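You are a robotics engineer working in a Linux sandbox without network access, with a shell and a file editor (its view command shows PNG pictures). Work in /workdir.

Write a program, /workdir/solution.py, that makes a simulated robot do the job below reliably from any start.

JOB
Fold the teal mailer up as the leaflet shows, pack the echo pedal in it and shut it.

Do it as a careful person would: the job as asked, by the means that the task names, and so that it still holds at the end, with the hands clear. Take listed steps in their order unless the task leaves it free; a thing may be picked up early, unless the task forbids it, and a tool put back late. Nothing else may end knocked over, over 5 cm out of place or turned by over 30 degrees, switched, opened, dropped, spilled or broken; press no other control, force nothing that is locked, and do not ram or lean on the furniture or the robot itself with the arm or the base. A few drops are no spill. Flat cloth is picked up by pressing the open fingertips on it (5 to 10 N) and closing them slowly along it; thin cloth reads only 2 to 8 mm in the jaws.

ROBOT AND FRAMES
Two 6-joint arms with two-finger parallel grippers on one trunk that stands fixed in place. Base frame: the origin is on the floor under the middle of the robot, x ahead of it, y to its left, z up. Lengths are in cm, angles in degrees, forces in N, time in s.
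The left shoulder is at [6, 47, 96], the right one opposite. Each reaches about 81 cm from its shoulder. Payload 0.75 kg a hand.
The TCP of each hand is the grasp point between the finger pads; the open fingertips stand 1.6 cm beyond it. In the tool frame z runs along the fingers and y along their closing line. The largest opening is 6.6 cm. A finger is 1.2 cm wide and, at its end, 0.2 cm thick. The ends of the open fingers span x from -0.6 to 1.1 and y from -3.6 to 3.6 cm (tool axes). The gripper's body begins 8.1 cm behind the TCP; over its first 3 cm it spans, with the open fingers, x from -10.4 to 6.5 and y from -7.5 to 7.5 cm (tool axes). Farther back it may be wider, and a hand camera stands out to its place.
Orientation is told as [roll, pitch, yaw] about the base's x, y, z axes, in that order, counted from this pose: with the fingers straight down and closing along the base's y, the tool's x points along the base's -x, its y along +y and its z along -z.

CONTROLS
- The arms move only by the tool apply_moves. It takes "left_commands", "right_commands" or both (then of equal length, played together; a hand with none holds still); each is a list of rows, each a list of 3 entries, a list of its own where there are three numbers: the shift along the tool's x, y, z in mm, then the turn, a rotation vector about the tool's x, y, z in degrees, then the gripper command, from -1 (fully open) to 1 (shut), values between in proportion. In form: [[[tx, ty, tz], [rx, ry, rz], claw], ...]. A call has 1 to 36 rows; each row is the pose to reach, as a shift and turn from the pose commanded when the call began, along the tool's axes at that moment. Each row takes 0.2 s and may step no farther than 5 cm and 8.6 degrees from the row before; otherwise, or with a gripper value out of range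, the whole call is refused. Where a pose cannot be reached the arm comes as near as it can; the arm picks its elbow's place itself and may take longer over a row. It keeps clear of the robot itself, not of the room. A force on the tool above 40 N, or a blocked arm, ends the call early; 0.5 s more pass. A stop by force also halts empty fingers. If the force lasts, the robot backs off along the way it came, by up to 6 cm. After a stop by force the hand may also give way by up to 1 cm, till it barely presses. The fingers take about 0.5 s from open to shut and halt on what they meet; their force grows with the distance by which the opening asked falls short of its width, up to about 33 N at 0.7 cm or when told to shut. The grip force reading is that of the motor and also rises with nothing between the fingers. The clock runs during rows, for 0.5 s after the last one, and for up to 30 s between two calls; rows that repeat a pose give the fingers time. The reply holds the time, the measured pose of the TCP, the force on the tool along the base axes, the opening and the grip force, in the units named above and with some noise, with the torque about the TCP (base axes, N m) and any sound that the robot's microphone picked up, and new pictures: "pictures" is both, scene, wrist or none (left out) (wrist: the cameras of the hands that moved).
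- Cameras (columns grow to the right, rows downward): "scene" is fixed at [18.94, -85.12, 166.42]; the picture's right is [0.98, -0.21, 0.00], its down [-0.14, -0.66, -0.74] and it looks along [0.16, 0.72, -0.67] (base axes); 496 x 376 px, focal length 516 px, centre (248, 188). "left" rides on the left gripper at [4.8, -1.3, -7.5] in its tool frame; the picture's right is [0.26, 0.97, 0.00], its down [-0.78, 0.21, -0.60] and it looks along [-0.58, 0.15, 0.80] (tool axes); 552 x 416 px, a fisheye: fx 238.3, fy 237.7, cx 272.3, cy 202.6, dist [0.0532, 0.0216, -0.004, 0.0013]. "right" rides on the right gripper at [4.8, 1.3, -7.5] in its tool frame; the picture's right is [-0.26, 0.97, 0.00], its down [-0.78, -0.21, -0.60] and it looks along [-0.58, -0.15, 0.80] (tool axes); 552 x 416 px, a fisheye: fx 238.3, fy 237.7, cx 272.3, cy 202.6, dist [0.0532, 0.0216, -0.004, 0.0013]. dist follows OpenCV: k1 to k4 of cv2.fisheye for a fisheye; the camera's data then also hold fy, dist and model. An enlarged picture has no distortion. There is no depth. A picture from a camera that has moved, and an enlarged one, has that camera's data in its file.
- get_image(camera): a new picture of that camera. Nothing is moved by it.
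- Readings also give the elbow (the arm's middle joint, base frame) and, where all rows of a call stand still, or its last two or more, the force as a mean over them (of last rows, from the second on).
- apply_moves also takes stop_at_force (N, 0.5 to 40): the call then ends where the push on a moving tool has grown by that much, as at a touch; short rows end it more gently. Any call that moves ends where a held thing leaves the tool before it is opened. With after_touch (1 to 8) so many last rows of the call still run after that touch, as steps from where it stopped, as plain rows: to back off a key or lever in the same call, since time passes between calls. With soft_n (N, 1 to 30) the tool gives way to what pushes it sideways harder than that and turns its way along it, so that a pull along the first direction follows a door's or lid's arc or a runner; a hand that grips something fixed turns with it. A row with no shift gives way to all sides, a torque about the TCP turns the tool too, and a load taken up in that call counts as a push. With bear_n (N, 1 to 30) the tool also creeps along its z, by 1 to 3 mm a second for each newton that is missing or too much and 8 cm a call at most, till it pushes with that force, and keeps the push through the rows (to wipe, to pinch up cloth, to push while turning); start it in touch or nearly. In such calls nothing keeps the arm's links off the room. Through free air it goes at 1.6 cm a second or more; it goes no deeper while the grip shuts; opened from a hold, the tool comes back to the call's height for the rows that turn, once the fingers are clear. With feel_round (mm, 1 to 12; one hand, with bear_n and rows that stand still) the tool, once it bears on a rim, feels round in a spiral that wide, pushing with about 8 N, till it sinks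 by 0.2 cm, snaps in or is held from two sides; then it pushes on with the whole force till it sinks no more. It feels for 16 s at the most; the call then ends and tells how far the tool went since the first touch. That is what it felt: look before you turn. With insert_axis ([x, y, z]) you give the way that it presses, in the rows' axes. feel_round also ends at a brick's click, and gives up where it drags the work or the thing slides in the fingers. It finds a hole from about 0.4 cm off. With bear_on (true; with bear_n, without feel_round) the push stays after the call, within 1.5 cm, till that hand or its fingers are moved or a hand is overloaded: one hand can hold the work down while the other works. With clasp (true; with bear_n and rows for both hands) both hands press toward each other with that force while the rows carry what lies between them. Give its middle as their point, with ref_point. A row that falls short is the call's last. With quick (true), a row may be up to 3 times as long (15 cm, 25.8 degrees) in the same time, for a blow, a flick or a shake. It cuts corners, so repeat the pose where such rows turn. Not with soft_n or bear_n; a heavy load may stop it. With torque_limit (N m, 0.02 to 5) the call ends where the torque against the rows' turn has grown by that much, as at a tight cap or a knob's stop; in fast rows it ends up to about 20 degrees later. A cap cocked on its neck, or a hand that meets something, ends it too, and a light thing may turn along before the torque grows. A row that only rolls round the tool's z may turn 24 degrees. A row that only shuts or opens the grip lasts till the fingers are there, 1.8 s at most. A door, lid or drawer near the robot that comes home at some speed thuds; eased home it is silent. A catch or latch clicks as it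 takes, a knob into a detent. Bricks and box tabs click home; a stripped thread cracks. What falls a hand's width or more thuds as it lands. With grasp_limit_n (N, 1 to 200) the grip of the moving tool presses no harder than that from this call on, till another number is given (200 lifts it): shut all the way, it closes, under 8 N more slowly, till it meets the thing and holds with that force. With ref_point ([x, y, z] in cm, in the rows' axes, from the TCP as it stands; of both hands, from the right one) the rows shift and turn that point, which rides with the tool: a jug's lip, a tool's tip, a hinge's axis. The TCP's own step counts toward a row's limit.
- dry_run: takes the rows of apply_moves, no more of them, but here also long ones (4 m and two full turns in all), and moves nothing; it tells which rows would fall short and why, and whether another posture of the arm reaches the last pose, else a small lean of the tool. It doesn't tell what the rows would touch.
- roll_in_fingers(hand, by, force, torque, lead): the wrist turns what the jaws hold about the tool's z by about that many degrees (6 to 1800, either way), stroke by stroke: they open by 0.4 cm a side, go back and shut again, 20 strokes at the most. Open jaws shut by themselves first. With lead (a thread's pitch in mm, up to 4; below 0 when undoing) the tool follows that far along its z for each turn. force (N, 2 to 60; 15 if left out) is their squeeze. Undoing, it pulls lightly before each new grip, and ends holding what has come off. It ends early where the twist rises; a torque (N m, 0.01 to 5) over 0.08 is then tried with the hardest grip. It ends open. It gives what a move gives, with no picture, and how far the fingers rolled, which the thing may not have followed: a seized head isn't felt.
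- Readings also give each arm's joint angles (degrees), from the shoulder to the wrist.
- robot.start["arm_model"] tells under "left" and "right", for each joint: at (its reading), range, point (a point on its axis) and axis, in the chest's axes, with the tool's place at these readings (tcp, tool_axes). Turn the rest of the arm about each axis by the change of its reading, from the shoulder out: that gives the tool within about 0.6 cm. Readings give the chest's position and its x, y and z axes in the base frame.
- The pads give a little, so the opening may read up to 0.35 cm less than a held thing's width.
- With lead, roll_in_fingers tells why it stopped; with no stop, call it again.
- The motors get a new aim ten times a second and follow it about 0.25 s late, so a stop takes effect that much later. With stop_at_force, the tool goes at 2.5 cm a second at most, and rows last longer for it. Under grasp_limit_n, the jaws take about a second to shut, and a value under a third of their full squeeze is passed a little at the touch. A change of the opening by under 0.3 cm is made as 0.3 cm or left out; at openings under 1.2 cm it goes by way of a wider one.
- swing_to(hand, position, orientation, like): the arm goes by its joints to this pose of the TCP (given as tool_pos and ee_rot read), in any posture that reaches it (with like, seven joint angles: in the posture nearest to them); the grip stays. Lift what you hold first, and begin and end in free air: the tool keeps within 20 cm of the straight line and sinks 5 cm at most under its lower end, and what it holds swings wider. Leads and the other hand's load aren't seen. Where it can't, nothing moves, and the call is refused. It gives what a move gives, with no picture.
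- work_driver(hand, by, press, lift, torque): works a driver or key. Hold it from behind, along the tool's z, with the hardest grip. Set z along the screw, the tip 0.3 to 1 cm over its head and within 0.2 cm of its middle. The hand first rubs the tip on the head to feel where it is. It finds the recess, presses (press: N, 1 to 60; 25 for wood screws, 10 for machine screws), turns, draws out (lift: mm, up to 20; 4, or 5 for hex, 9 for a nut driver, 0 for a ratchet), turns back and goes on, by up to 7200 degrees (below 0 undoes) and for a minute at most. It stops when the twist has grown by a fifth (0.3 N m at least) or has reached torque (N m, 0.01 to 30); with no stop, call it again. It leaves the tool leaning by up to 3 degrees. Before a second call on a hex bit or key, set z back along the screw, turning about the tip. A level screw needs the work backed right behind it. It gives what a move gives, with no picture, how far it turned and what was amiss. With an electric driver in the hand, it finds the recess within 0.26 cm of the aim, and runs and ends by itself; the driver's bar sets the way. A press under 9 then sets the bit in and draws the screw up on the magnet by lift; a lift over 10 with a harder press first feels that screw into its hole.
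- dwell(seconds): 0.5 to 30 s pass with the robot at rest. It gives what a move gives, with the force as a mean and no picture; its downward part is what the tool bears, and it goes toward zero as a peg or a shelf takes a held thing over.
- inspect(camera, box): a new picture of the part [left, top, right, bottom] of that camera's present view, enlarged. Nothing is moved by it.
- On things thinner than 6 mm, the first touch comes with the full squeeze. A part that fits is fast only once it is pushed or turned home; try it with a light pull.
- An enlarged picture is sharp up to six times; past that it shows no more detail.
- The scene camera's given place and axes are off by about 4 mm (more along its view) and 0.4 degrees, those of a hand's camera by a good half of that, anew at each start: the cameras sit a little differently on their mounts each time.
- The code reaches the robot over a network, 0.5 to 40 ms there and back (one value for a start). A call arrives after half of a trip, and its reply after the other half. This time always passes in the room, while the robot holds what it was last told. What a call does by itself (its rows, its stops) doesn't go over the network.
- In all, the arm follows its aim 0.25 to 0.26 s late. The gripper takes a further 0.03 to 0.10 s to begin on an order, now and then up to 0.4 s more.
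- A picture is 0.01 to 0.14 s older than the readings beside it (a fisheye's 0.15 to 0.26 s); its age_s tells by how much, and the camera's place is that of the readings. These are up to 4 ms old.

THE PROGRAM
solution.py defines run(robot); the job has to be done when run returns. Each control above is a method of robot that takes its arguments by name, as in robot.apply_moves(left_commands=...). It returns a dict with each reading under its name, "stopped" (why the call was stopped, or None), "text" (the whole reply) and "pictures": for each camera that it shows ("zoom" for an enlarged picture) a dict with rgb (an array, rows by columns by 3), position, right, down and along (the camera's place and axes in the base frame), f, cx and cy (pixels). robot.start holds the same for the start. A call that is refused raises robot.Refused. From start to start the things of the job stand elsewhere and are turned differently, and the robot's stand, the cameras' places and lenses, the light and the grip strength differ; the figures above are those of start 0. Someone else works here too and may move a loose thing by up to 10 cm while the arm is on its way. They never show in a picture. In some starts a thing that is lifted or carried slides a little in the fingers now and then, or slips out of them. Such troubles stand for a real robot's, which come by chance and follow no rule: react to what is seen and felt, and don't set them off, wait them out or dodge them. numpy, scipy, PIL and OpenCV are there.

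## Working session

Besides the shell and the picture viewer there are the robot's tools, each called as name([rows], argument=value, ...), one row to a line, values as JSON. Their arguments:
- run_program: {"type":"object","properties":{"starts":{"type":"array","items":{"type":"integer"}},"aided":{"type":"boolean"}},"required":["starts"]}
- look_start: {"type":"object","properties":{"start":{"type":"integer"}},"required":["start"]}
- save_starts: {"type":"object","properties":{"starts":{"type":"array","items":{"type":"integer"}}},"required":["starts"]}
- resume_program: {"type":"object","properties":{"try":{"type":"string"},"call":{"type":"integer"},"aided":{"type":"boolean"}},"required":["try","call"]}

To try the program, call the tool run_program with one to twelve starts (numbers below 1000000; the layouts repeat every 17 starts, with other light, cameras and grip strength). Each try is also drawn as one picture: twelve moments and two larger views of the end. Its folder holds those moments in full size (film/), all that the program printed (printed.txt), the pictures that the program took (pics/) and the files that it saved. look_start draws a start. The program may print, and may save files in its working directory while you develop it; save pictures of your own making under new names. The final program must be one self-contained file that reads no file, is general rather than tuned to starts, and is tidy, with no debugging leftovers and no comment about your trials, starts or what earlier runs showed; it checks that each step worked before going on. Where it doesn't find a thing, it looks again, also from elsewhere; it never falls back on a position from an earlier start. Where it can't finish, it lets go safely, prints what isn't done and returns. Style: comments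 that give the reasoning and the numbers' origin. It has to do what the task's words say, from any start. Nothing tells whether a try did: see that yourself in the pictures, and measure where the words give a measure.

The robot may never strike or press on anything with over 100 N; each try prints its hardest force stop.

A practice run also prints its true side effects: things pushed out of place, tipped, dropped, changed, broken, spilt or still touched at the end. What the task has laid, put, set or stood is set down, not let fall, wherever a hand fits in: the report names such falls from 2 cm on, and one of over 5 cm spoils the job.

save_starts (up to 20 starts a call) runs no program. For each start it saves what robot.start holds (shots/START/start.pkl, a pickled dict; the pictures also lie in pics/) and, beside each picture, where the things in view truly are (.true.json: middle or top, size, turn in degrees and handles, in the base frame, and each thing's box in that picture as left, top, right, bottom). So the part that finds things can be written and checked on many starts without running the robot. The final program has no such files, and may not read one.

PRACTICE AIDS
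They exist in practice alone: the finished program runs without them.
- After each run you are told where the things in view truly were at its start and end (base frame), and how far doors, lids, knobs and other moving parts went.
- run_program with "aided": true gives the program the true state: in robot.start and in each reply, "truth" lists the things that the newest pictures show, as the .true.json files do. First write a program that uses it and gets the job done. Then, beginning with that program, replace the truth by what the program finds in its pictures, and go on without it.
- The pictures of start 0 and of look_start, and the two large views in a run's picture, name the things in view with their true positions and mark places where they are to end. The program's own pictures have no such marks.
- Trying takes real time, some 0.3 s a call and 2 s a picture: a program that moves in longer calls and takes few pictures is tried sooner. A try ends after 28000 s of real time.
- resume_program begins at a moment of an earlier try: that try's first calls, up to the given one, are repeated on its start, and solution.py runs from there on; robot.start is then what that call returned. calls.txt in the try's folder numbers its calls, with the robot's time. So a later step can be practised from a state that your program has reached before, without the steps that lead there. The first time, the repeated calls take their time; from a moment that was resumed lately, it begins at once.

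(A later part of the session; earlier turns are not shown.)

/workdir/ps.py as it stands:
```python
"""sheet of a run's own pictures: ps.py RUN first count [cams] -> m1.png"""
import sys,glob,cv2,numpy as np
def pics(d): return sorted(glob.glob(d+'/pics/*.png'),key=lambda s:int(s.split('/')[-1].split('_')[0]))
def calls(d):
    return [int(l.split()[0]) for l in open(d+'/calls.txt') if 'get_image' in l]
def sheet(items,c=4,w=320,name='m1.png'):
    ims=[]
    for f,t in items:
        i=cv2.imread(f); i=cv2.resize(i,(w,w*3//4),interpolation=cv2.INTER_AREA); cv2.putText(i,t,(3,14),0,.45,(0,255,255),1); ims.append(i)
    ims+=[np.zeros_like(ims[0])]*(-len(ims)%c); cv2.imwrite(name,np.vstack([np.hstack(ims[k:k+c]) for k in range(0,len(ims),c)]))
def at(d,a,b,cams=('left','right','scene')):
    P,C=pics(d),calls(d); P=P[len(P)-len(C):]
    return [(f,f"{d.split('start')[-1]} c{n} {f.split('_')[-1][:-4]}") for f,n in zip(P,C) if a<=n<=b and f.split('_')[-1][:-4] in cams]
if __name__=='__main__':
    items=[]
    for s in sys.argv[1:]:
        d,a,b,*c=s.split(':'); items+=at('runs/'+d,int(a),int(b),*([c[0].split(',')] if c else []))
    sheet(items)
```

```bash
cd /workdir; cat src/e_job.py
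```

```text
# ----------------------------------------------------------------------------- moves

def lean(hand, out=0.0, back=0.0, roll=0.0):
    """Tool axes in the mailer's frame: rolled about the fingers, then leaned outward and toward the lid."""
    s = SIDE[hand]
    direction = np.array([np.tan(np.radians(back)), s * np.tan(np.radians(out)), 1.0])
    axis = np.cross(UP, direction)
    return rot(unit(axis) * np.degrees(np.arctan(np.linalg.norm(axis)))) @ rot((0, 0, s * roll)) @ DOWN


def drawn_back(pose, distance):
    """The same pose, that much farther back along the fingers."""
    return (pose[0] - distance * pose[1][:, 2], *pose[1:3], NO_PUSH)


class Moves:
    """What all steps have in common. Points are (u, v, height) in the mailer's frame.

    The places on the card come from the cutting pattern. The leans are the ones that keep the gripper's body, 15 cm
    wide, off the card, the table and the other hand, and leave the arm something to spare (Arm.spare).
    """

    def __init__(self, robot):
        self.robot, self.hands = robot, Hands(robot)
        self.scene_error = np.zeros(6)
        self.mailer = self.pedal = None       # as last seen; the pedal as its place and heading
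        self.clicks = collections.Counter()   # heard while each side wall was being rolled

    def views(self, cameras=("left", "right", "scene")):
        return [View(self.robot.get_image(camera=name)["pictures"][name], self.hands.arms.get(name), self.scene_error)
                for name in cameras]

    def confirm(self):
        """A last look before the hands go down: someone may have moved the mailer while they were on their way.

        Two looks at a mailer that lies still agree to 0.3 cm, and over half of its edges fit even from this close.
        """
        mailer, found, sought = fit(self.views(), self.mailer, freedom(self.mailer), (8, 5, 3))
        self.log("confirm", np.linalg.norm(mailer.place - self.mailer.place).round(2), (found.sum() / sought.sum()).round(2))
        if np.linalg.norm(mailer.place - self.mailer.place) > 0.6 or found.sum() < 0.35 * sought.sum():
            raise Interrupted("the mailer is not where it was")

    def pose(self, hand, point, axes, opening=0.0, finger=0, push=NO_PUSH):
        """A path's entry, from the mailer's frame. finger: the outer (1) or inner (-1) fingertip goes to the point."""
        axes = self.mailer.axes @ axes
        tip = self.mailer.world(point) - finger * SIDE[hand] * opening / 2 * axes[:, 1]
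        return tip, axes, opening, self.mailer.axes @ push

    def on(self, name, angle, flat):
        """Where a point of the flat panel is, in the mailer's frame, once its crease is at that angle."""
        return self.mailer.local(self.mailer.folded({name: angle}).point(name, flat))

    def fingertip(self, hand, finger):
        """Where the outer (1) or inner (-1) fingertip has got to."""
        tip, axes = self.hands[hand].pose()
        return self.mailer.local(tip + finger * SIDE[hand] * self.hands[hand].width / 2 * axes[:, 1])

    def go(self, hand, path, **options):
        self.hands.play({hand: path}, **options)

    def wait(self, seconds):
        self.hands.take(self.robot.dwell(seconds=seconds))

    def travel(self, goals, **options):
        """Through free air: the fingertips go straight, and the wrist turns as its joints would, within their ranges."""
        paths = {}
        for hand, (tip, axes, opening, _) in goals.items():
            arm = self.hands[hand]
            if not arm.sure:
                self.hands.swing(hand, *arm.goal[:2])
            a, b = arm.solve(*arm.goal[:2])[0], arm.solve(tip, axes)[0]
            paths[hand] = [(arm.goal[0] + f * (tip - arm.goal[0]), arm.chain(a + f * (b - a))[1],
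                            arm.goal[2] + f * (opening - arm.goal[2]), NO_PUSH) for f in np.linspace(0, 1, 5)[1:]]
        self.hands.play(paths, speed=20, turn_speed=40, **options)

    def park(self, *hands):
        """Beside the mailer and above all that stands of it there: from here a hand can go straight to any step."""
        self.travel({hand: self.pose(hand, (0, SIDE[hand] * 24, 16), lean(hand, 35, 0, -20), MAX_OPEN)
                     for hand in hands})

    def back_off(self, hand, distance):
        self.go(hand, [drawn_back(self.hands[hand].goal, distance)])

    def way_off(self, hand, distance):
        """A path off the card, straight up first: a fingertip that leaves sideways takes the card along."""
        tip, axes, opening = self.hands[hand].goal
        lifted = tip + UP, axes, opening, NO_PUSH
        return [(tip, axes, opening, NO_PUSH), lifted, drawn_back(lifted, distance)]

    def holds_card(self, hand):
        """The pads give, so the card reads as about 0.2 cm between shut jaws; empty ones read 0."""
        return self.hands[hand].width > 0.08

    def check_grip(self, *hands):
        if not all(map(self.holds_card, hands)):
            raise Interrupted("there is no card between the fingers")

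    def hold(self, hand, point, axes):
        """Pin the card to the table with the outer fingertip, by 14 N: about twice the joints' friction."""
        def at(height, push=0.0):
            return self.pose(hand, (*point, height), axes, 1.2, 1, -push * UP)
        self.travel({hand: drawn_back(at(1.3), 6)})
        self.confirm()
        self.go(hand, [at(1.3)])
        self.go(hand, [at(CARD), at(CARD, 14)], speed=4, rest=0)

    def on_front(self, hand, opening=0.0, out=0.0, lift=0.0, press=0.0, v=4.5):
        """The hand's pose as it holds the upright front wall by its faces, halfway up, or out cm short of that."""
        axes = lean(hand, 25, 0, -90)
        point = np.array([-5.9 + 0.1 * lift, SIDE[hand] * v, 2.4 + lift]) - out * axes[:, 2]
        return self.pose(hand, point, axes, opening, push=-press * UP)

    def drag(self, place, heading):
        """Slide the mailer over the table under the fingertips of both hands: pads grip card better than wood does."""
        first = self.mailer
        last = Mailer([*place, first.place[2]], heading, first.angles)

        def pressing(hand, mailer, height, u, v, back):
            axes = rot((0, 0, mailer.heading / 2)) @ lean(hand, 28, back)
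            return mailer.world((u, SIDE[hand] * v, height)), axes, 0.0, NO_PUSH

        def ease(hand, way):
            # The robot's platform overhangs the table up to x = 18, and the hand's body needs 6 cm more.
            poses = [pressing(hand, mailer, height, *way)[:2] for mailer in (first, last) for height in (0, 9)]
            return min(0.8, *(min(self.hands[hand].spare(*pose), (pose[0][0] - 24) / 4) for pose in poses))
        # Where a hand may press (u, v) and how it leans: on a side wall or, while they lie flat, on back ear or lid.
        ways = [(0.0, v, back) for v in (13.5, 19.0) for back in (0, 10, -10, -20)]
        if first.angles["back"] < 15:
            ways = [(8.6, 12.0, 10)] + ways + [(17.0, v, back) for v in (7.5, 11.0) for back in (10, -10)]
        best = {hand: max(ways, key=lambda way: ease(hand, way)) for hand in HANDS}

        def both(mailer, height):
            return {hand: pressing(hand, mailer, height, *best[hand]) for hand in HANDS}
        self.travel(both(first, 9.0))
        self.confirm()
        self.hands.play({hand: [pose] for hand, pose in both(first, 1.5).items()})
        before = both(first, CARD)
        self.hands.play({hand: [(*pose[:3], -4 * UP)] for hand, pose in before.items()}, speed=4, rest=0)
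        paths = {hand: [] for hand in HANDS}
        for f in np.linspace(0, 1, 7)[1:]:
            self.mailer = Mailer(first.place + f * (last.place - first.place),
                                 first.heading + f * (last.heading - first.heading), first.angles)
            now = both(self.mailer, CARD)
            for hand in HANDS:   # the push along the way makes up for the table's friction
                paths[hand].append((*now[hand][:3], 4 * unit(now[hand][0] - before[hand][0]) - 4 * UP))
            before = now
        self.hands.play(paths, speed=5)
        self.hands.play({hand: self.way_off(hand, 6) for hand in HANDS})
        self.park(*HANDS)

    def pull(self, place, heading):
        """Once a side wall stands there is nothing flat to press on: slide the box by its front wall instead."""
        def both(opening, out=0.0):
            return {hand: self.on_front(hand, opening, out, lift=1.0, v=5.8) for hand in HANDS}

        def play(*poses, **options):
            self.hands.play({hand: [pose[hand] for pose in poses] for hand in HANDS}, **options)
        self.travel(both(4.0, 5.0))
        self.confirm()
        play(both(4.0), both(0.0), both(0.0), speed=8)
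        self.check_grip(*HANDS)
        self.mailer = Mailer([*place, self.mailer.place[2]], heading, self.mailer.angles)
        play(both(0.0), speed=5, turn_speed=15)
        play(both(3.0), both(3.0, 5.0))


class TraySteps(Moves):
    """Steps 2 to 5 of the leaflet: walls, ears and side walls.

    As measured on this card, a crease that is held at an angle for a few seconds springs back to 0.63 * (angle - 7).
    So what is to stand upright by itself is bent to about 150 degrees.
    """

    def prise(self, hand, name, edge, axes):
        """Lift a flat panel by its cut edge. No fingertip gets under flat card, but one that pushes on the edge takes
        it up its arc by friction. From 50 degrees it springs back to a gap that a finger fits in."""
        edge, inward = np.array([*edge, 0.0]), np.cross(PANELS[name].axis, UP)

        def at(point):
            return self.pose(hand, point, axes, MAX_OPEN, 1)
        self.travel({hand: at(edge - 1.2 * inward + 5 * UP)})
        self.go(hand, [at(edge - 1.2 * inward + 1.2 * UP)])
        # The edge is thinner than the arm is exact, so the table's height is felt just outside it.
        self.go(hand, [at(edge - 1.2 * inward - 0.5 * UP)], speed=3)
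        low = (self.fingertip(hand, 1)[2] - 0.2) * UP
        self.log("table", hand, low[2] + 0.2)
        # The path lies about 1 cm inside the edge, which at the arm's stiffness makes a push of some 15 N.
        self.go(hand, [at(edge - 1.0 * inward + low), at(edge + 0.8 * inward + low)], speed=3)
        self.go(hand, [at(self.on(name, a, edge + 1.1 * inward) + low) for a in np.linspace(0, 50, 7)[1:]], speed=4)
        self.note("up", hand)
        self.go(hand, [at(self.on(name, 50, edge - 1.5 * inward)), at(edge - 2.0 * inward + 3 * UP)], speed=8)

    def on_ear(self, hand, wall, angles, opening=0.0):
        """The hand's pose as it holds an ear by its faces, with the wall and the ear at these angles. The fingers come
        in slantwise over the ear's free corner, which keeps the hand off the table all the way round."""
        name, s, t, slant = f"{hand} {wall} ear", SIDE[hand], TOWARD_LID[wall], 37
        turn, shift = self.mailer.folded({wall: angles[0], name: angles[1]}).frames()[name]
        z, x = np.array([-t * sin(slant), -s * cos(slant), 0]), np.array([t * cos(slant), -s * sin(slant), 0])
        tip = shift + turn @ (t * 9.0, s * 12.4, CARD / 2)
        return tip, turn @ np.column_stack([x, np.cross(z, x), z]), opening, NO_PUSH

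    def raise_wall(self, wall, hand="left"):
        """A wall's long crease is too stiff to be prised up by friction, an ear's short one is not. So an ear is
        prised up, taken between the fingers, and used as the handle that turns the wall."""
        other, s, t, ear = OTHER[hand], SIDE[hand], TOWARD_LID[wall], f"{hand} {wall} ear"
        self.park(hand)
        self.hold(other, (t * 8.3, -s * 4.5), lean(other, 20, 8))   # in line with the push, or the blank would turn
        axes = self.on_ear(hand, wall, (0, 45))[1]
        upper = axes[:, 1] * np.sign(axes[2, 1])

        def under(v, z, opening=MAX_OPEN):
            """The pose with the lower fingertip there."""
            lower = self.mailer.world((t * (9.0 + 0.15 * (v - 12)), s * v, z))
            return lower + opening / 2 * upper, axes, opening, NO_PUSH

        def turned(a):
            """The ear is let down as the wall rises, so that the hand stays out beside the blank."""
            return self.on_ear(hand, wall, (a, np.interp(a, (0, 30, 90, 150), (45, 32, 0, -24))))
        if self.mailer.angles[ear] < 15:
            self.prise(hand, ear, (t * 8.3, s * 15.0), lean(hand, 28))
            self.back_off(hand, 4)
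        # The lower finger goes in under the ear's edge and lifts it before it slides on: pushed straight in, it jams.
        self.travel({hand: under(16.5, 5)})
        self.go(hand, [under(16, 0.8)], speed=8)
        self.go(hand, [under(13.8, 0.8), under(13.3, 1.9), under(12.5, 2.8), under(11.6, 2.1, 4.0)]
                + [self.on_ear(hand, wall, (0, 45), opening) for opening in (1, 0, 0)], speed=5)
        self.note("clamped", hand)
        self.check_grip(hand)
        self.go(other, self.way_off(other, 8))
        self.park(other)
        self.go(hand, [turned(a) for a in np.linspace(10, 150, 11)], speed=6)
        self.wait(6)
        self.note("folded", hand)
        self.go(hand, [turned(a) for a in (135, 120, 105, 90)], speed=6)
        self.mailer = self.mailer.folded({wall: 84})   # the ears meet the base a little short of 150
        loose = self.on_ear(hand, wall, (90, 0), 3.0)
        self.go(hand, [loose, drawn_back(loose, 8)])
        self.park(hand)

    def fold_ear(self, hand, wall):
        """Shut fingers sweep the ear round its upright crease, while the other hand pins the far side wall."""
        name, s, other = f"{hand} {wall} ear", SIDE[hand], OTHER[hand]

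        def at(a):
            # A front ear is reached from above; a back ear from the side, since the lid stands over it.
            if wall == "back":
                axes, point = lean(hand, 56, -np.interp(a, (60, 150), (0, 28))), (8.4, s * 13.6, -0.5)
            else:
                axes, point = lean(hand, 15, -10, 90), (-8.6, s * 13.5, -1.1)
            return self.pose(hand, self.on(name, a, point), axes)
        # The stroke begins well behind the ear, whose angle is uncertain where it is seen edge-on.
        behind = self.mailer.angles[name] - (18 if wall == "back" else 25)
        self.park(hand)
        self.hold(other, (0.0, -s * 13.5), lean(other, 30))
        self.travel({hand: drawn_back(at(behind), 7)})
        self.go(hand, [at(behind)], speed=8)
        self.go(hand, [at(a) for a in np.linspace(behind, 154, 13)[1:]], speed=5)
        self.wait(4)
        self.note(name, hand)
        self.go(hand, [at(a) for a in np.linspace(154, 70, 6)[1:]], speed=6)
        self.back_off(hand, 9)
        self.mailer = self.mailer.folded({name: 88})
        self.park(hand)
        self.go(other, self.way_off(other, 8))

    def raise_side(self, hand):
        """The side wall's three creases would buckle under a push on its edge. So the other hand tips the mailer up by
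        3 cm, a finger goes in under the wall, and with the mailer set down again it bends the wall up to the ears."""
< truncated lines 271-344 >
... 4.0), self.on_front(other), self.on_front(other)], speed=8)
        self.check_grip(other)
        if self.mailer.angles[hand + " outer"] < 25:   # from there on a finger fits under it
            self.raise_side(hand)
        else:
            self.go(other, [self.on_front(other, press=10)], speed=4)
        # Once a side is locked the back wall stays where it is pushed, and if too far in, its wing would be in the way.
        if self.mailer.angles["back"] < (76 if self.mailer.rolled(other) else 81):
            self.straighten_back(hand)
        heard = self.hands.clicks
        try:
            self.roll_side(hand)
            self.seat_side(hand)
        finally:
            self.clicks[hand] += self.hands.clicks - heard
        self.go(other, [self.on_front(other, 3.0), self.on_front(other, 3.0, 8.0)])
        self.mailer = self.mailer.folded({f"{hand} {part}": 90 for part in SIDE_WALL})


class PedalSteps(Moves):
    """Finding, carrying and packing the pedal. The fingertips hold it 1.2 cm above its underside."""

    def hand_for(self, place):
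        """The hand on that side of the box; what lies in line with the box is left to the right one."""
        return "left" if self.mailer.local(place)[1] > 9 else "right"

    def look_down(self, hand, place):
        """Bring the hand's camera over a spot of the table, and look for the pedal."""
        way = unit((*(place - self.hands[hand].shoulder)[:2], 0))
        axes = rot((0, 0, np.degrees(np.arctan2(way[1], way[0])))) @ lean(hand, 0, -22)
        self.travel({hand: (place - 10 * way + 17 * UP, axes, MAX_OPEN, NO_PUSH)}, rest=2)
        return find_pedal(self.views((hand, "scene")), place[2])

    def seek_pedal(self):
        """Look where the pedal was last seen, then over the rest of the table. Returns the hand that is to take it."""
        spots = [self.mailer.place * UP + (x, y, 0) for y in (-22, 22) for x in (55, 38)] + [self.mailer.place]
        for place in ([self.pedal[0]] if self.pedal else []) + spots:
            self.park(*HANDS)
            if pedal := self.look_down(self.hand_for(place), place):
                self.pedal = pedal
                return self.hand_for(pedal[0])
        raise GiveUp("find the pedal")

    def pedal_grasp(self, hand):
        """The hand's axes on the pedal, and with it in the box, that leave the arm most to spare in both places.
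        A tilt along the closing line makes the pads sit askew, so it is used only where the reach asks for it."""
        arm, (place, heading), options = self.hands[hand], self.pedal, []
        for turn, roll, tilt, out in itertools.product((0, 180), (-90, 90), range(-30, 31, 5), (15, 22, 30, 38)):
            axes, in_box = rot((0, 0, heading + turn)) @ lean(hand, out, tilt, roll), lean(hand, out, -4, roll)
            spare = min(arm.spare(place + 1.3 * UP, axes), arm.spare(place + 7 * UP, axes),
                        arm.spare(self.mailer.world((-1, 0, 2)), self.mailer.axes @ in_box))
            options.append((min(spare, 1.0) - 0.02 * abs(tilt) - 0.004 * out, axes, in_box))
        self.log("grasp", max(option[0] for option in options))
        return max(options, key=lambda option: option[0])[1:]

    def holds_pedal(self, hand):
        """With the jacks on its sides it reads as 4.4 cm between shut jaws; taken by its body alone, as 3 at least."""
        return 2.5 < self.hands[hand].width < 5.5 and self.hands[hand].command[2] == 0

    def take_pedal(self, hand):
        """Take it across its middle, clear of knobs and footswitch. Returns the hand's axes for the box.

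        The hand goes down only when the last look, from 8 cm off, finds the pedal where the hand was heading for:
        within the 1.2 cm that the open jaws leave on either side.
        """
        for _ in range(TRIES):
            (place, heading), (axes, in_box) = self.pedal, self.pedal_grasp(hand)
            self.travel({hand: drawn_back((place + 1.2 * UP, axes, MAX_OPEN), 8)}, rest=2)
            self.pedal = find_pedal(self.views((hand,)), place[2])
            self.log("pedal", place, heading, self.pedal)
            if self.pedal is None:
                break
            turn = wrap(self.pedal[1] - heading, 180)
            if np.linalg.norm(self.pedal[0] - place) < 1.2 and abs(turn) < 10:
                axes = rot((0, 0, turn)) @ axes
                # In a tilted hand the lower fingertip has to stay off the table.
                tip = self.pedal[0] + max(1.2, 0.5 + MAX_OPEN / 2 * abs(axes[2, 1])) * UP
                self.go(hand, [(tip, axes, MAX_OPEN, NO_PUSH)], speed=8)
                self.go(hand, [(tip, axes, 0.0, NO_PUSH)] * 2)
                self.log("width", self.hands[hand].width)
                if self.holds_pedal(hand):
                    return in_box
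                self.go(hand, [(tip, axes, MAX_OPEN, NO_PUSH)])
                break
        raise Interrupted("the pedal is not where it was")

    def carry(self, hand, path, **options):
        self.go(hand, path, carrying=True, **options)
        if not self.holds_pedal(hand):
            raise Interrupted("the pedal slipped out")

    def lift_pedal(self, hand):
        """Only as high as needed, so that it would not fall far: over the walls, or just off the table."""
        tip, axes, _ = self.hands[hand].goal
        u, v, _ = self.mailer.local(tip)
        self.carry(hand, [(tip + (7.8 if abs(u) < 12 and abs(v) < 16 else 2.3) * UP, axes, 0.0, NO_PUSH)], speed=6)

    def set_pedal_down(self, hand, place, axes):
        """Lower it till the ground bears it, and open only a little: in the box there is not much room."""
        tip = place + 1.2 * UP
        self.carry(hand, [(tip + UP, axes, 0.0, NO_PUSH)], speed=8)
        self.carry(hand, [(tip, axes, 0.0, -4 * UP)], speed=3)
        self.note("down", hand)
        loose = tip, axes, 5.0, NO_PUSH
        self.go(hand, [loose, loose, drawn_back(loose, 6.5)], speed=8)

    def pedal_in_the_way(self):
        """Whether the pedal lies where the flat lid is slid or the hands' bodies sweep low beside the mailer. With the
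        mailer at the steps' spots, that is up to these x for these distances from the robot's middle."""
        x, y, _ = pedal_points(*self.pedal).T
        return (x < np.select([abs(y) > 36, abs(y) > 17, abs(y) > 12], [0, 46.5, 52], 61)).any()

    def put_pedal_aside(self, hand):
        """Set the pedal that the hand holds down out of that way, but well within its reach."""
        tip, axes, _ = self.hands[hand].goal
        place = self.mailer.place * UP + (55, 29 * SIDE[hand], 0)
        self.carry(hand, [(np.array([*place[:2], tip[2]]), axes, 0.0, NO_PUSH)])
        self.set_pedal_down(hand, place, axes)
        self.pedal = place, self.pedal[1]

    def clear_the_way(self):
        hand = self.seek_pedal()
        if self.pedal_in_the_way():
            self.take_pedal(hand)
            self.lift_pedal(hand)
            self.put_pedal_aside(hand)

    def pack(self):
        """Lay the pedal lengthwise in the middle of the box, a little forward so that the hand clears the lid."""
        hand = self.seek_pedal()
        axes = self.take_pedal(hand)

        def at(u, v, z):
            return self.pose(hand, (u, SIDE[hand] * v, z), axes)
        self.lift_pedal(hand)
        u, v, z = self.mailer.local(self.hands[hand].goal[0])
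        if z < 5:
            # Low till beside the box, and round the upright lid if the pedal lay behind that.
            if u > 0 and abs(v) < 16:
                self.travel({hand: at(u, 24, z)}, carrying=True)
            self.travel({hand: at(-2.5, 22, z)}, carrying=True)
            self.note("carried", hand)
            self.carry(hand, [at(-2.5, 17, 9)])   # its underside 2 cm above the walls
        self.carry(hand, [at(-2.5, 2, 9), at(-0.6, 0, 7.5)])
        self.set_pedal_down(hand, *at(-0.6, 0, CARD)[:2])
        self.go(hand, [self.pose(hand, (-4, SIDE[hand] * 5, 12), axes, 5.0)], speed=8)


class LidSteps(Moves):
    """Steps 6 and 7 of the leaflet: wings, tuck flap and lid. The lid stands upright when they begin."""

    def on_flap(self, hand, angle, opening=0.0):
        """The hand's pose as it holds the tuck flap by its faces, with the flap at that angle. The fingers come in
        slantwise from the hand's own side, the right one's more so, since the box lies farther from its shoulder."""
        s, slant = SIDE[hand], 21 if hand == "left" else 40
        turn, shift = self.mailer.folded({"flap": angle}).frames()["flap"]
        z, x = np.array([-cos(slant), -s * sin(slant), 0]), np.array([-sin(slant), s * cos(slant), 0])
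        tip = shift + turn @ (25.8, s * 3.0, CARD / 2)
        return tip, turn @ np.column_stack([x, np.cross(z, x), z]), opening, NO_PUSH

    def hold_flap(self, hand):
        angle = self.mailer.angles["flap"]
        self.travel({hand: drawn_back(self.on_flap(hand, angle, 5.0), 6)})
        self.confirm()
        self.go(hand, [self.on_flap(hand, angle, opening) for opening in (5.0, 0, 0)], speed=8)
        self.check_grip(hand)

    def let_flap_go(self, hand):
        loose = self.on_flap(hand, self.mailer.angles["flap"], 3.0)
        self.go(hand, [self.on_flap(hand, self.mailer.angles["flap"]), loose, drawn_back(loose, 6)], speed=8)

    def fold_wing(self, hand):
        """A wing is swept round like a back ear, while the other hand steadies the lid by its flap. It has to rest
        square to drop inside the side wall; the lid gives a little, so the stroke goes to 160 degrees."""
        name, s = hand + " wing", SIDE[hand]

        def at(a):
            axes = lean(hand, 56, -np.interp(a, (60, 150), (0, 35)))
            return self.pose(hand, self.on(name, a, (18.0, s * 12.4, -0.4)), axes)
        behind = self.mailer.angles[name] - 18
        self.hold_flap(OTHER[hand])
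        self.park(hand)
        self.travel({hand: drawn_back(at(behind), 7)})
        self.go(hand, [at(behind)], speed=8)
        self.go(hand, [at(a) for a in np.linspace(behind, 160, 13)[1:]], speed=5)
        self.wait(4)
        self.note(name, hand)
        self.go(hand, [at(a) for a in np.linspace(160, 75, 6)[1:]], speed=6)
        self.back_off(hand, 7)
        self.let_flap_go(OTHER[hand])
        self.mailer = self.mailer.folded({name: 89})

    def fold_flap(self, hand="left"):
        """The flap is not overbent to rest square: its spring against the front wall is what keeps the lid shut."""
        self.park(OTHER[hand])
        self.hold_flap(hand)
        self.go(hand, [self.on_flap(hand, a) for a in np.linspace(self.mailer.angles["flap"], 102, 9)], speed=6)
        self.wait(3)
        self.note("flap", hand)
        self.go(hand, [self.on_flap(hand, a) for a in (90, 75)], speed=6)
        self.mailer = self.mailer.folded({"flap": 58})
        self.let_flap_go(hand)

    def on_corner(self, hand, lid, flap, down=3.5, slant=-5.0, push=NO_PUSH):
        """The hand's pose with one fingertip on the lid and the other that far down the flap, at these angles.
        Their distance sets the flap's angle, and the hand's place the lid's."""
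        s = SIDE[hand]
        box = self.mailer.folded({"back": 90, "lid": lid, "flap": flap})
        a = box.point("lid", (np.interp(flap, (60, 110), (20.5, 19.0)), -s * 4.0, 0))
        b = box.point("flap", (22.9 + down, -s * 4.0, 0))
        y, outward = s * unit(a - b), np.cross(box.axes[:, 1], unit(b - a))
        z = -cos(slant) * outward - sin(slant) * s * box.axes[:, 1]
        tip = (a + b) / 2 + 0.5 * abs(sin(slant)) * outward   # a slanted fingertip touches with its corner
        return tip, np.column_stack([np.cross(y, z), y, z]), np.linalg.norm(b - a), box.axes @ push

    def on_back(self, hand, v=4.5, gap=0.0, height=0.0):
        """The hand's pose with both fingertips against the outside of the back wall."""
        s, out, slant = SIDE[hand], 50, 24
        y = np.array([0, cos(out), -s * sin(out)])
        z = -np.array([sin(slant), s * cos(slant) * sin(out), cos(slant) * cos(out)])
        return self.pose(hand, (6.15 + gap, s * v, 3.0 + height), np.column_stack([np.cross(y, z), y, z]), 4.5)

    def shut(self, hand="left"):
        """One hand brings the lid down and tucks the flap in; the other one keeps the light box from sliding back."""
        other, angles = OTHER[hand], self.mailer.angles
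        lid, flap = min(angles["lid"] + angles["back"] - 90, 50), angles["flap"]
        way_in = [self.on_back(other, 15, 2, 5), self.on_back(other, 8.5, 1.5, 1), self.on_back(other, gap=1)]

        def above(a, bent, height=0.0):
            """Only the fingertip on the flap touches here. It pushes straight down, so the box stays where it is."""
            tip, axes, opening, push = self.on_corner(hand, max(a, 45), bent, slant=np.interp(a, (0, 50), (30, -5)))
            now, later = (self.mailer.folded({"back": 90, "lid": b, "flap": bent}).point("flap", (26.4, 0, 0))
                          for b in (a, max(a, 45)))
            return tip + now - later + height * UP, axes, opening, push
        self.park(*HANDS)
        self.travel({other: way_in[0], hand: above(lid, flap, 3.0)})
        self.confirm()
        self.go(other, way_in[1:])
        self.go(other, [self.on_back(other)], speed=3)
        # The box will lie against that hand, so its place is taken from where the fingertips have got to: less the
        # wall's 5.9 cm from the middle, the card's thickness and the fingertip's own.
        shift = min(self.fingertip(other, 1)[0], self.fingertip(other, -1)[0]) - 6.4
        self.log("shift", shift)
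        self.mailer = Mailer(self.mailer.world((shift, 0, 0)), self.mailer.heading, angles)
        self.go(hand, [above(lid, flap, 1.0)], speed=8)
        self.go(hand, [above(a, 72) for a in np.linspace(lid, 50, 7)], speed=4)
        self.note("lid", hand)
        # With the flap bent to 120 degrees, its edge passes inside the front wall's top as the lid goes from 50 to 75.
        # The push makes up for the flap's spring.
        tuck = np.array([3.0, 0, 0])
        self.go(hand, [self.on_corner(hand, 50, a, push=tuck) for a in np.linspace(80, 120, 5)], speed=4)
        self.note("tuck", hand)
        self.go(hand, [self.on_corner(hand, *step, push=tuck)
                       for step in ((57, 120), (64, 120, 3.3), (70, 116, 2.7), (75, 112, 2.2))], speed=2)
        self.note("in", hand)
        # Now the front wall holds the flap. The finger swings away from it, and the other one presses the lid home.
        self.go(hand, [self.on_corner(hand, *step, 2.2) for step in ((77, 90), (79, 70), (81, 45), (83, 20))], speed=3)
        self.go(hand, [self.on_corner(hand, 88, 0), self.on_corner(hand, 91, -10),
                       self.on_corner(hand, 91, -10, push=-5 * UP)], speed=2)
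        self.go(other, way_in[::-1])
        self.wait(2)
        self.note("shut", hand)
        self.go(hand, self.way_off(hand, 7), speed=6)
        self.mailer = self.mailer.folded({"back": 91, "lid": 90, "flap": 89})
```

```bash
cd /workdir; sed -n 290,362p runs/043_start12000/calls.txt | tr '\n' ';'; echo; ls runs/043_start12000; ls runs/043_start12000/pics | tail -n 100 | tr '\n' ' '
```

```text
290 528.6 s get_image;291 533.3 s apply_moves;292 533.3 s get_image;293 533.4 s get_image;294 533.5 s get_image;295 536.3 s apply_moves;296 538.2 s apply_moves;297 540.0 s apply_moves;298 541.9 s apply_moves;299 545.3 s apply_moves;300 549.8 s dwell;301 551.8 s apply_moves;302 553.4 s apply_moves;303 555.7 s apply_moves;304 559.3 s apply_moves;305 559.3 s get_image;306 559.4 s get_image;307 559.5 s get_image;308 562.1 s apply_moves;309 565.5 s apply_moves;310 565.5 s get_image;311 565.6 s get_image;312 565.6 s get_image;313 568.6 s apply_moves;314 573.0 s apply_moves;315 576.6 s dwell;316 578.5 s apply_moves;317 581.3 s apply_moves;318 585.8 s apply_moves;319 585.8 s get_image;320 585.9 s get_image;321 585.9 s get_image;322 590.3 s apply_moves;323 590.3 s get_image;324 590.4 s get_image;325 590.5 s get_image;326 593.4 s apply_moves;327 595.2 s apply_moves;328 597.7 s apply_moves;329 601.3 s apply_moves;330 601.4 s get_image;331 601.5 s get_image;332 601.5 s get_image;333 604.9 s apply_moves;334 608.3 s apply_moves;335 608.4 s get_image;336 608.5 s get_image;337 608.5 s get_image;338 610.8 s apply_moves;339 612.1 s apply_moves;340 613.5 s apply_moves;341 618.7 s apply_moves;342 620.6 s apply_moves;343 623.6 s apply_moves;344 626.2 s apply_moves;345 628.1 s apply_moves;346 630.5 s apply_moves;347 633.0 s dwell;348 635.6 s apply_moves;349 639.4 s apply_moves;350 639.4 s get_image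;351 639.5 s get_image;352 639.5 s get_image;353 643.1 s apply_moves;354 646.5 s apply_moves;355 646.5 s get_image;356 646.6 s get_image;357 646.7 s get_image;358 648.8 s apply_moves;359 650.1 s apply_moves;360 652.9 s apply_moves;361 653.6 s swing_to;362 654.4 s swing_to;
calls.txt
film
film.png
pics
printed.txt
solution.py
356_right.json 356_right.png 357_scene.json 357_scene.png 362_left.json 362_left.png 363_right.json 363_right.png 364_scene.json 364_scene.png 367_left.json 367_left.png 368_right.json 368_right.png 369_scene.json 369_scene.png 382_left.json 382_left.png 383_right.json 383_right.png 384_scene.json 384_scene.png 387_left.json 387_left.png 388_right.json 388_right.png 389_scene.json 389_scene.png 396_left.json 396_left.png 397_right.json 397_right.png 398_scene.json 398_scene.png 400_left.json 400_left.png 401_right.json 401_right.png 402_scene.json 402_scene.png 409_left.json 409_left.png 410_right.json 410_right.png 411_scene.json 411_scene.png 413_left.json 413_left.png 414_right.json 414_right.png 415_scene.json 415_scene.png 420_left.json 420_left.png 421_right.json 421_right.png 422_scene.json 422_scene.png 424_left.json 424_left.png 425_right.json 425_right.png 426_scene.json 426_scene.png 431_left.json 431_left.png 432_right.json 432_right.png 433_scene.json 433_scene.png 436_left.json 436_left.png 437_right.json 437_right.png 438_scene.json 438_scene.png 449_left.json 449_left.png 450_right.json 450_right.png 451_scene.json 451_scene.png 453_left.json 453_left.png 454_right.json 454_right.png 455_scene.json 455_scene.png 463_left.json 463_left.png 464_right.json 464_right.png 465_scene.json 465_scene.png 467_left.json 467_left.png 468_right.json 468_right.png 469_scene.json 469_scene.png 
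```

```bash
cd /workdir; python3 ps.py 043_start12000:330:357; sed -n 268,346p src/e_job.py
```

```text
    def raise_side(self, hand):
        """The side wall's three creases would buckle under a push on its edge. So the other hand tips the mailer up by
        3 cm, a finger goes in under the wall, and with the mailer set down again it bends the wall up to the ears."""
        other, s, u = OTHER[hand], SIDE[hand], -3.0

        def low(v, z):
            return self.pose(hand, (u, s * v, z), lean(hand, 45), MAX_OPEN, 1)

        def behind(a):
            point = self.on(hand + " outer", a, (u, s * 19.0, -0.1))
            return self.pose(hand, point, lean(hand, np.interp(a, (20, 75), (45, 30))), MAX_OPEN, 1)
        self.travel({hand: low(24.5, 8)})
        self.hands.play({hand: [low(23.5, 0.8), low(20.0, 0.8)], other: [self.on_front(other, lift=3.0)] * 2}, speed=8)
        self.check_grip(other)
        self.note("under", hand)
        self.hands.play({hand: [behind(12), behind(20)], other: [self.on_front(other), self.on_front(other, press=10)]},
                        speed=4)
        self.go(hand, [behind(a) for a in np.linspace(30, 84, 6)], speed=6)
        self.wait(2)
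        self.note("raised", hand)
        self.go(hand, [behind(60), behind(40), low(22, 9)], speed=8)

    def straighten_back(self, hand):
        """Push the lid forward past upright, and with it the back wall, whose ear would else stand in the way."""
        def at(u, v):
            return self.pose(hand, (u, SIDE[hand] * v, 12.5), lean(hand, 60))
        self.travel({hand: at(3, 21)})
        self.go(hand, [at(15, 19), at(15, 10)], speed=12)
        self.go(hand, [at(5, 10)], speed=6)
        self.note("back", hand)
        self.go(hand, [at(9, 10), at(9, 19)], speed=8)

    def roll_side(self, hand):
        """Roll the half-raised side wall over the ears in one stroke, and slide its tabs into their slots."""
        s, u = SIDE[hand], -2.2

        def at(v, z, out, opening):
            """The pose with the outer fingertip at this v and height, with this lean and opening."""
            return self.pose(hand, (u, s * v, z), lean(hand, out, np.interp(out, (8, 30), (-13, 0))), opening, 1)

        def astride(z, opening, out=0.0, press=0.0):
            return self.pose(hand, (u, s * 9.5, z), lean(hand, out, -13), opening, push=-press * UP)
        self.travel({hand: at(23, 10, 45, 2)})
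        self.note("ready", hand)
        self.go(hand, [at(22, 2, 55, 2)], speed=12)
        # The outer finger brings the outer wall up against the ears (v = 10) and stays there. The inner finger goes on
        # over the wall's top as the hand rights itself, and takes the inner wall round and down with it.
        stroke = [(17, 1.7, 55, 2), (14.0, 2.0, 55, 3.2), (12.3, 3.4, 55, 4.5), (10.5, 4.2, 55, 5.3),
                  (10.2, 4.3, 45, 5.3), (10.1, 4.3, 30, 5.0), (10.1, 4.3, 15, 4.7), (10.1, 4.2, 3, 4.5)]
        self.go(hand, [at(*step) for step in stroke], speed=5)
        self.note("over", hand)
        self.go(hand, [at(10.1, 3.0, 2, 3.9), at(10.1, 2.3, 1, 3.4), at(10.1, 0.8, 0, 3.2)], speed=4)
        # The tabs scrape on the base and would jam short of the slots, so the fingers rise as they close.
        self.go(hand, [at(10.1, 0.8, -3, 2.4), astride(1.2, 1.6, -4), astride(1.8, 0.7, -4), astride(2.0, 0.7, -4)],
                speed=3)
        self.note("shut", hand)
        # Pinched to its finished thickness, the wall has its tabs over the slots and is pushed down into them.
        self.go(hand, [astride(1.6, 0.7), astride(1.2, 0.7, 0, 14)], speed=1.5, rest=3)
        self.note("slid", hand)
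        self.go(hand, [astride(1.0, 1.3, 0, 3), astride(1.0, 2.5), astride(7.5, 2.5)])

    def seat_side(self, hand):
        """Press on the inner edge of the wall's top, 5.8 cm high, so that the tabs go all the way home."""
        def top(z, press=0.0):
            return self.pose(hand, (-1.5, SIDE[hand] * 9.25, z), lean(hand, 0, -15), push=-press * UP)
        self.travel({hand: top(8)})
        self.go(hand, [top(6.3), top(5.8, 12)], speed=4, rest=3)
        self.note("pressed", hand)
        self.go(hand, [top(6.0), top(10)])

    def fold_side(self, hand):
        """The other hand holds the front wall upright throughout, so that its ear stops the side wall at 90 degrees."""
        other = OTHER[hand]
        self.park(hand)
        self.travel({other: self.on_front(other, 4.0, 7.0)})
        self.confirm()
        self.go(other, [self.on_front(other, 4.0), self.on_front(other), self.on_front(other)], speed=8)
        self.check_grip(other)
        if self.mailer.angles[hand + " outer"] < 25:   # from there on a finger fits under it
```

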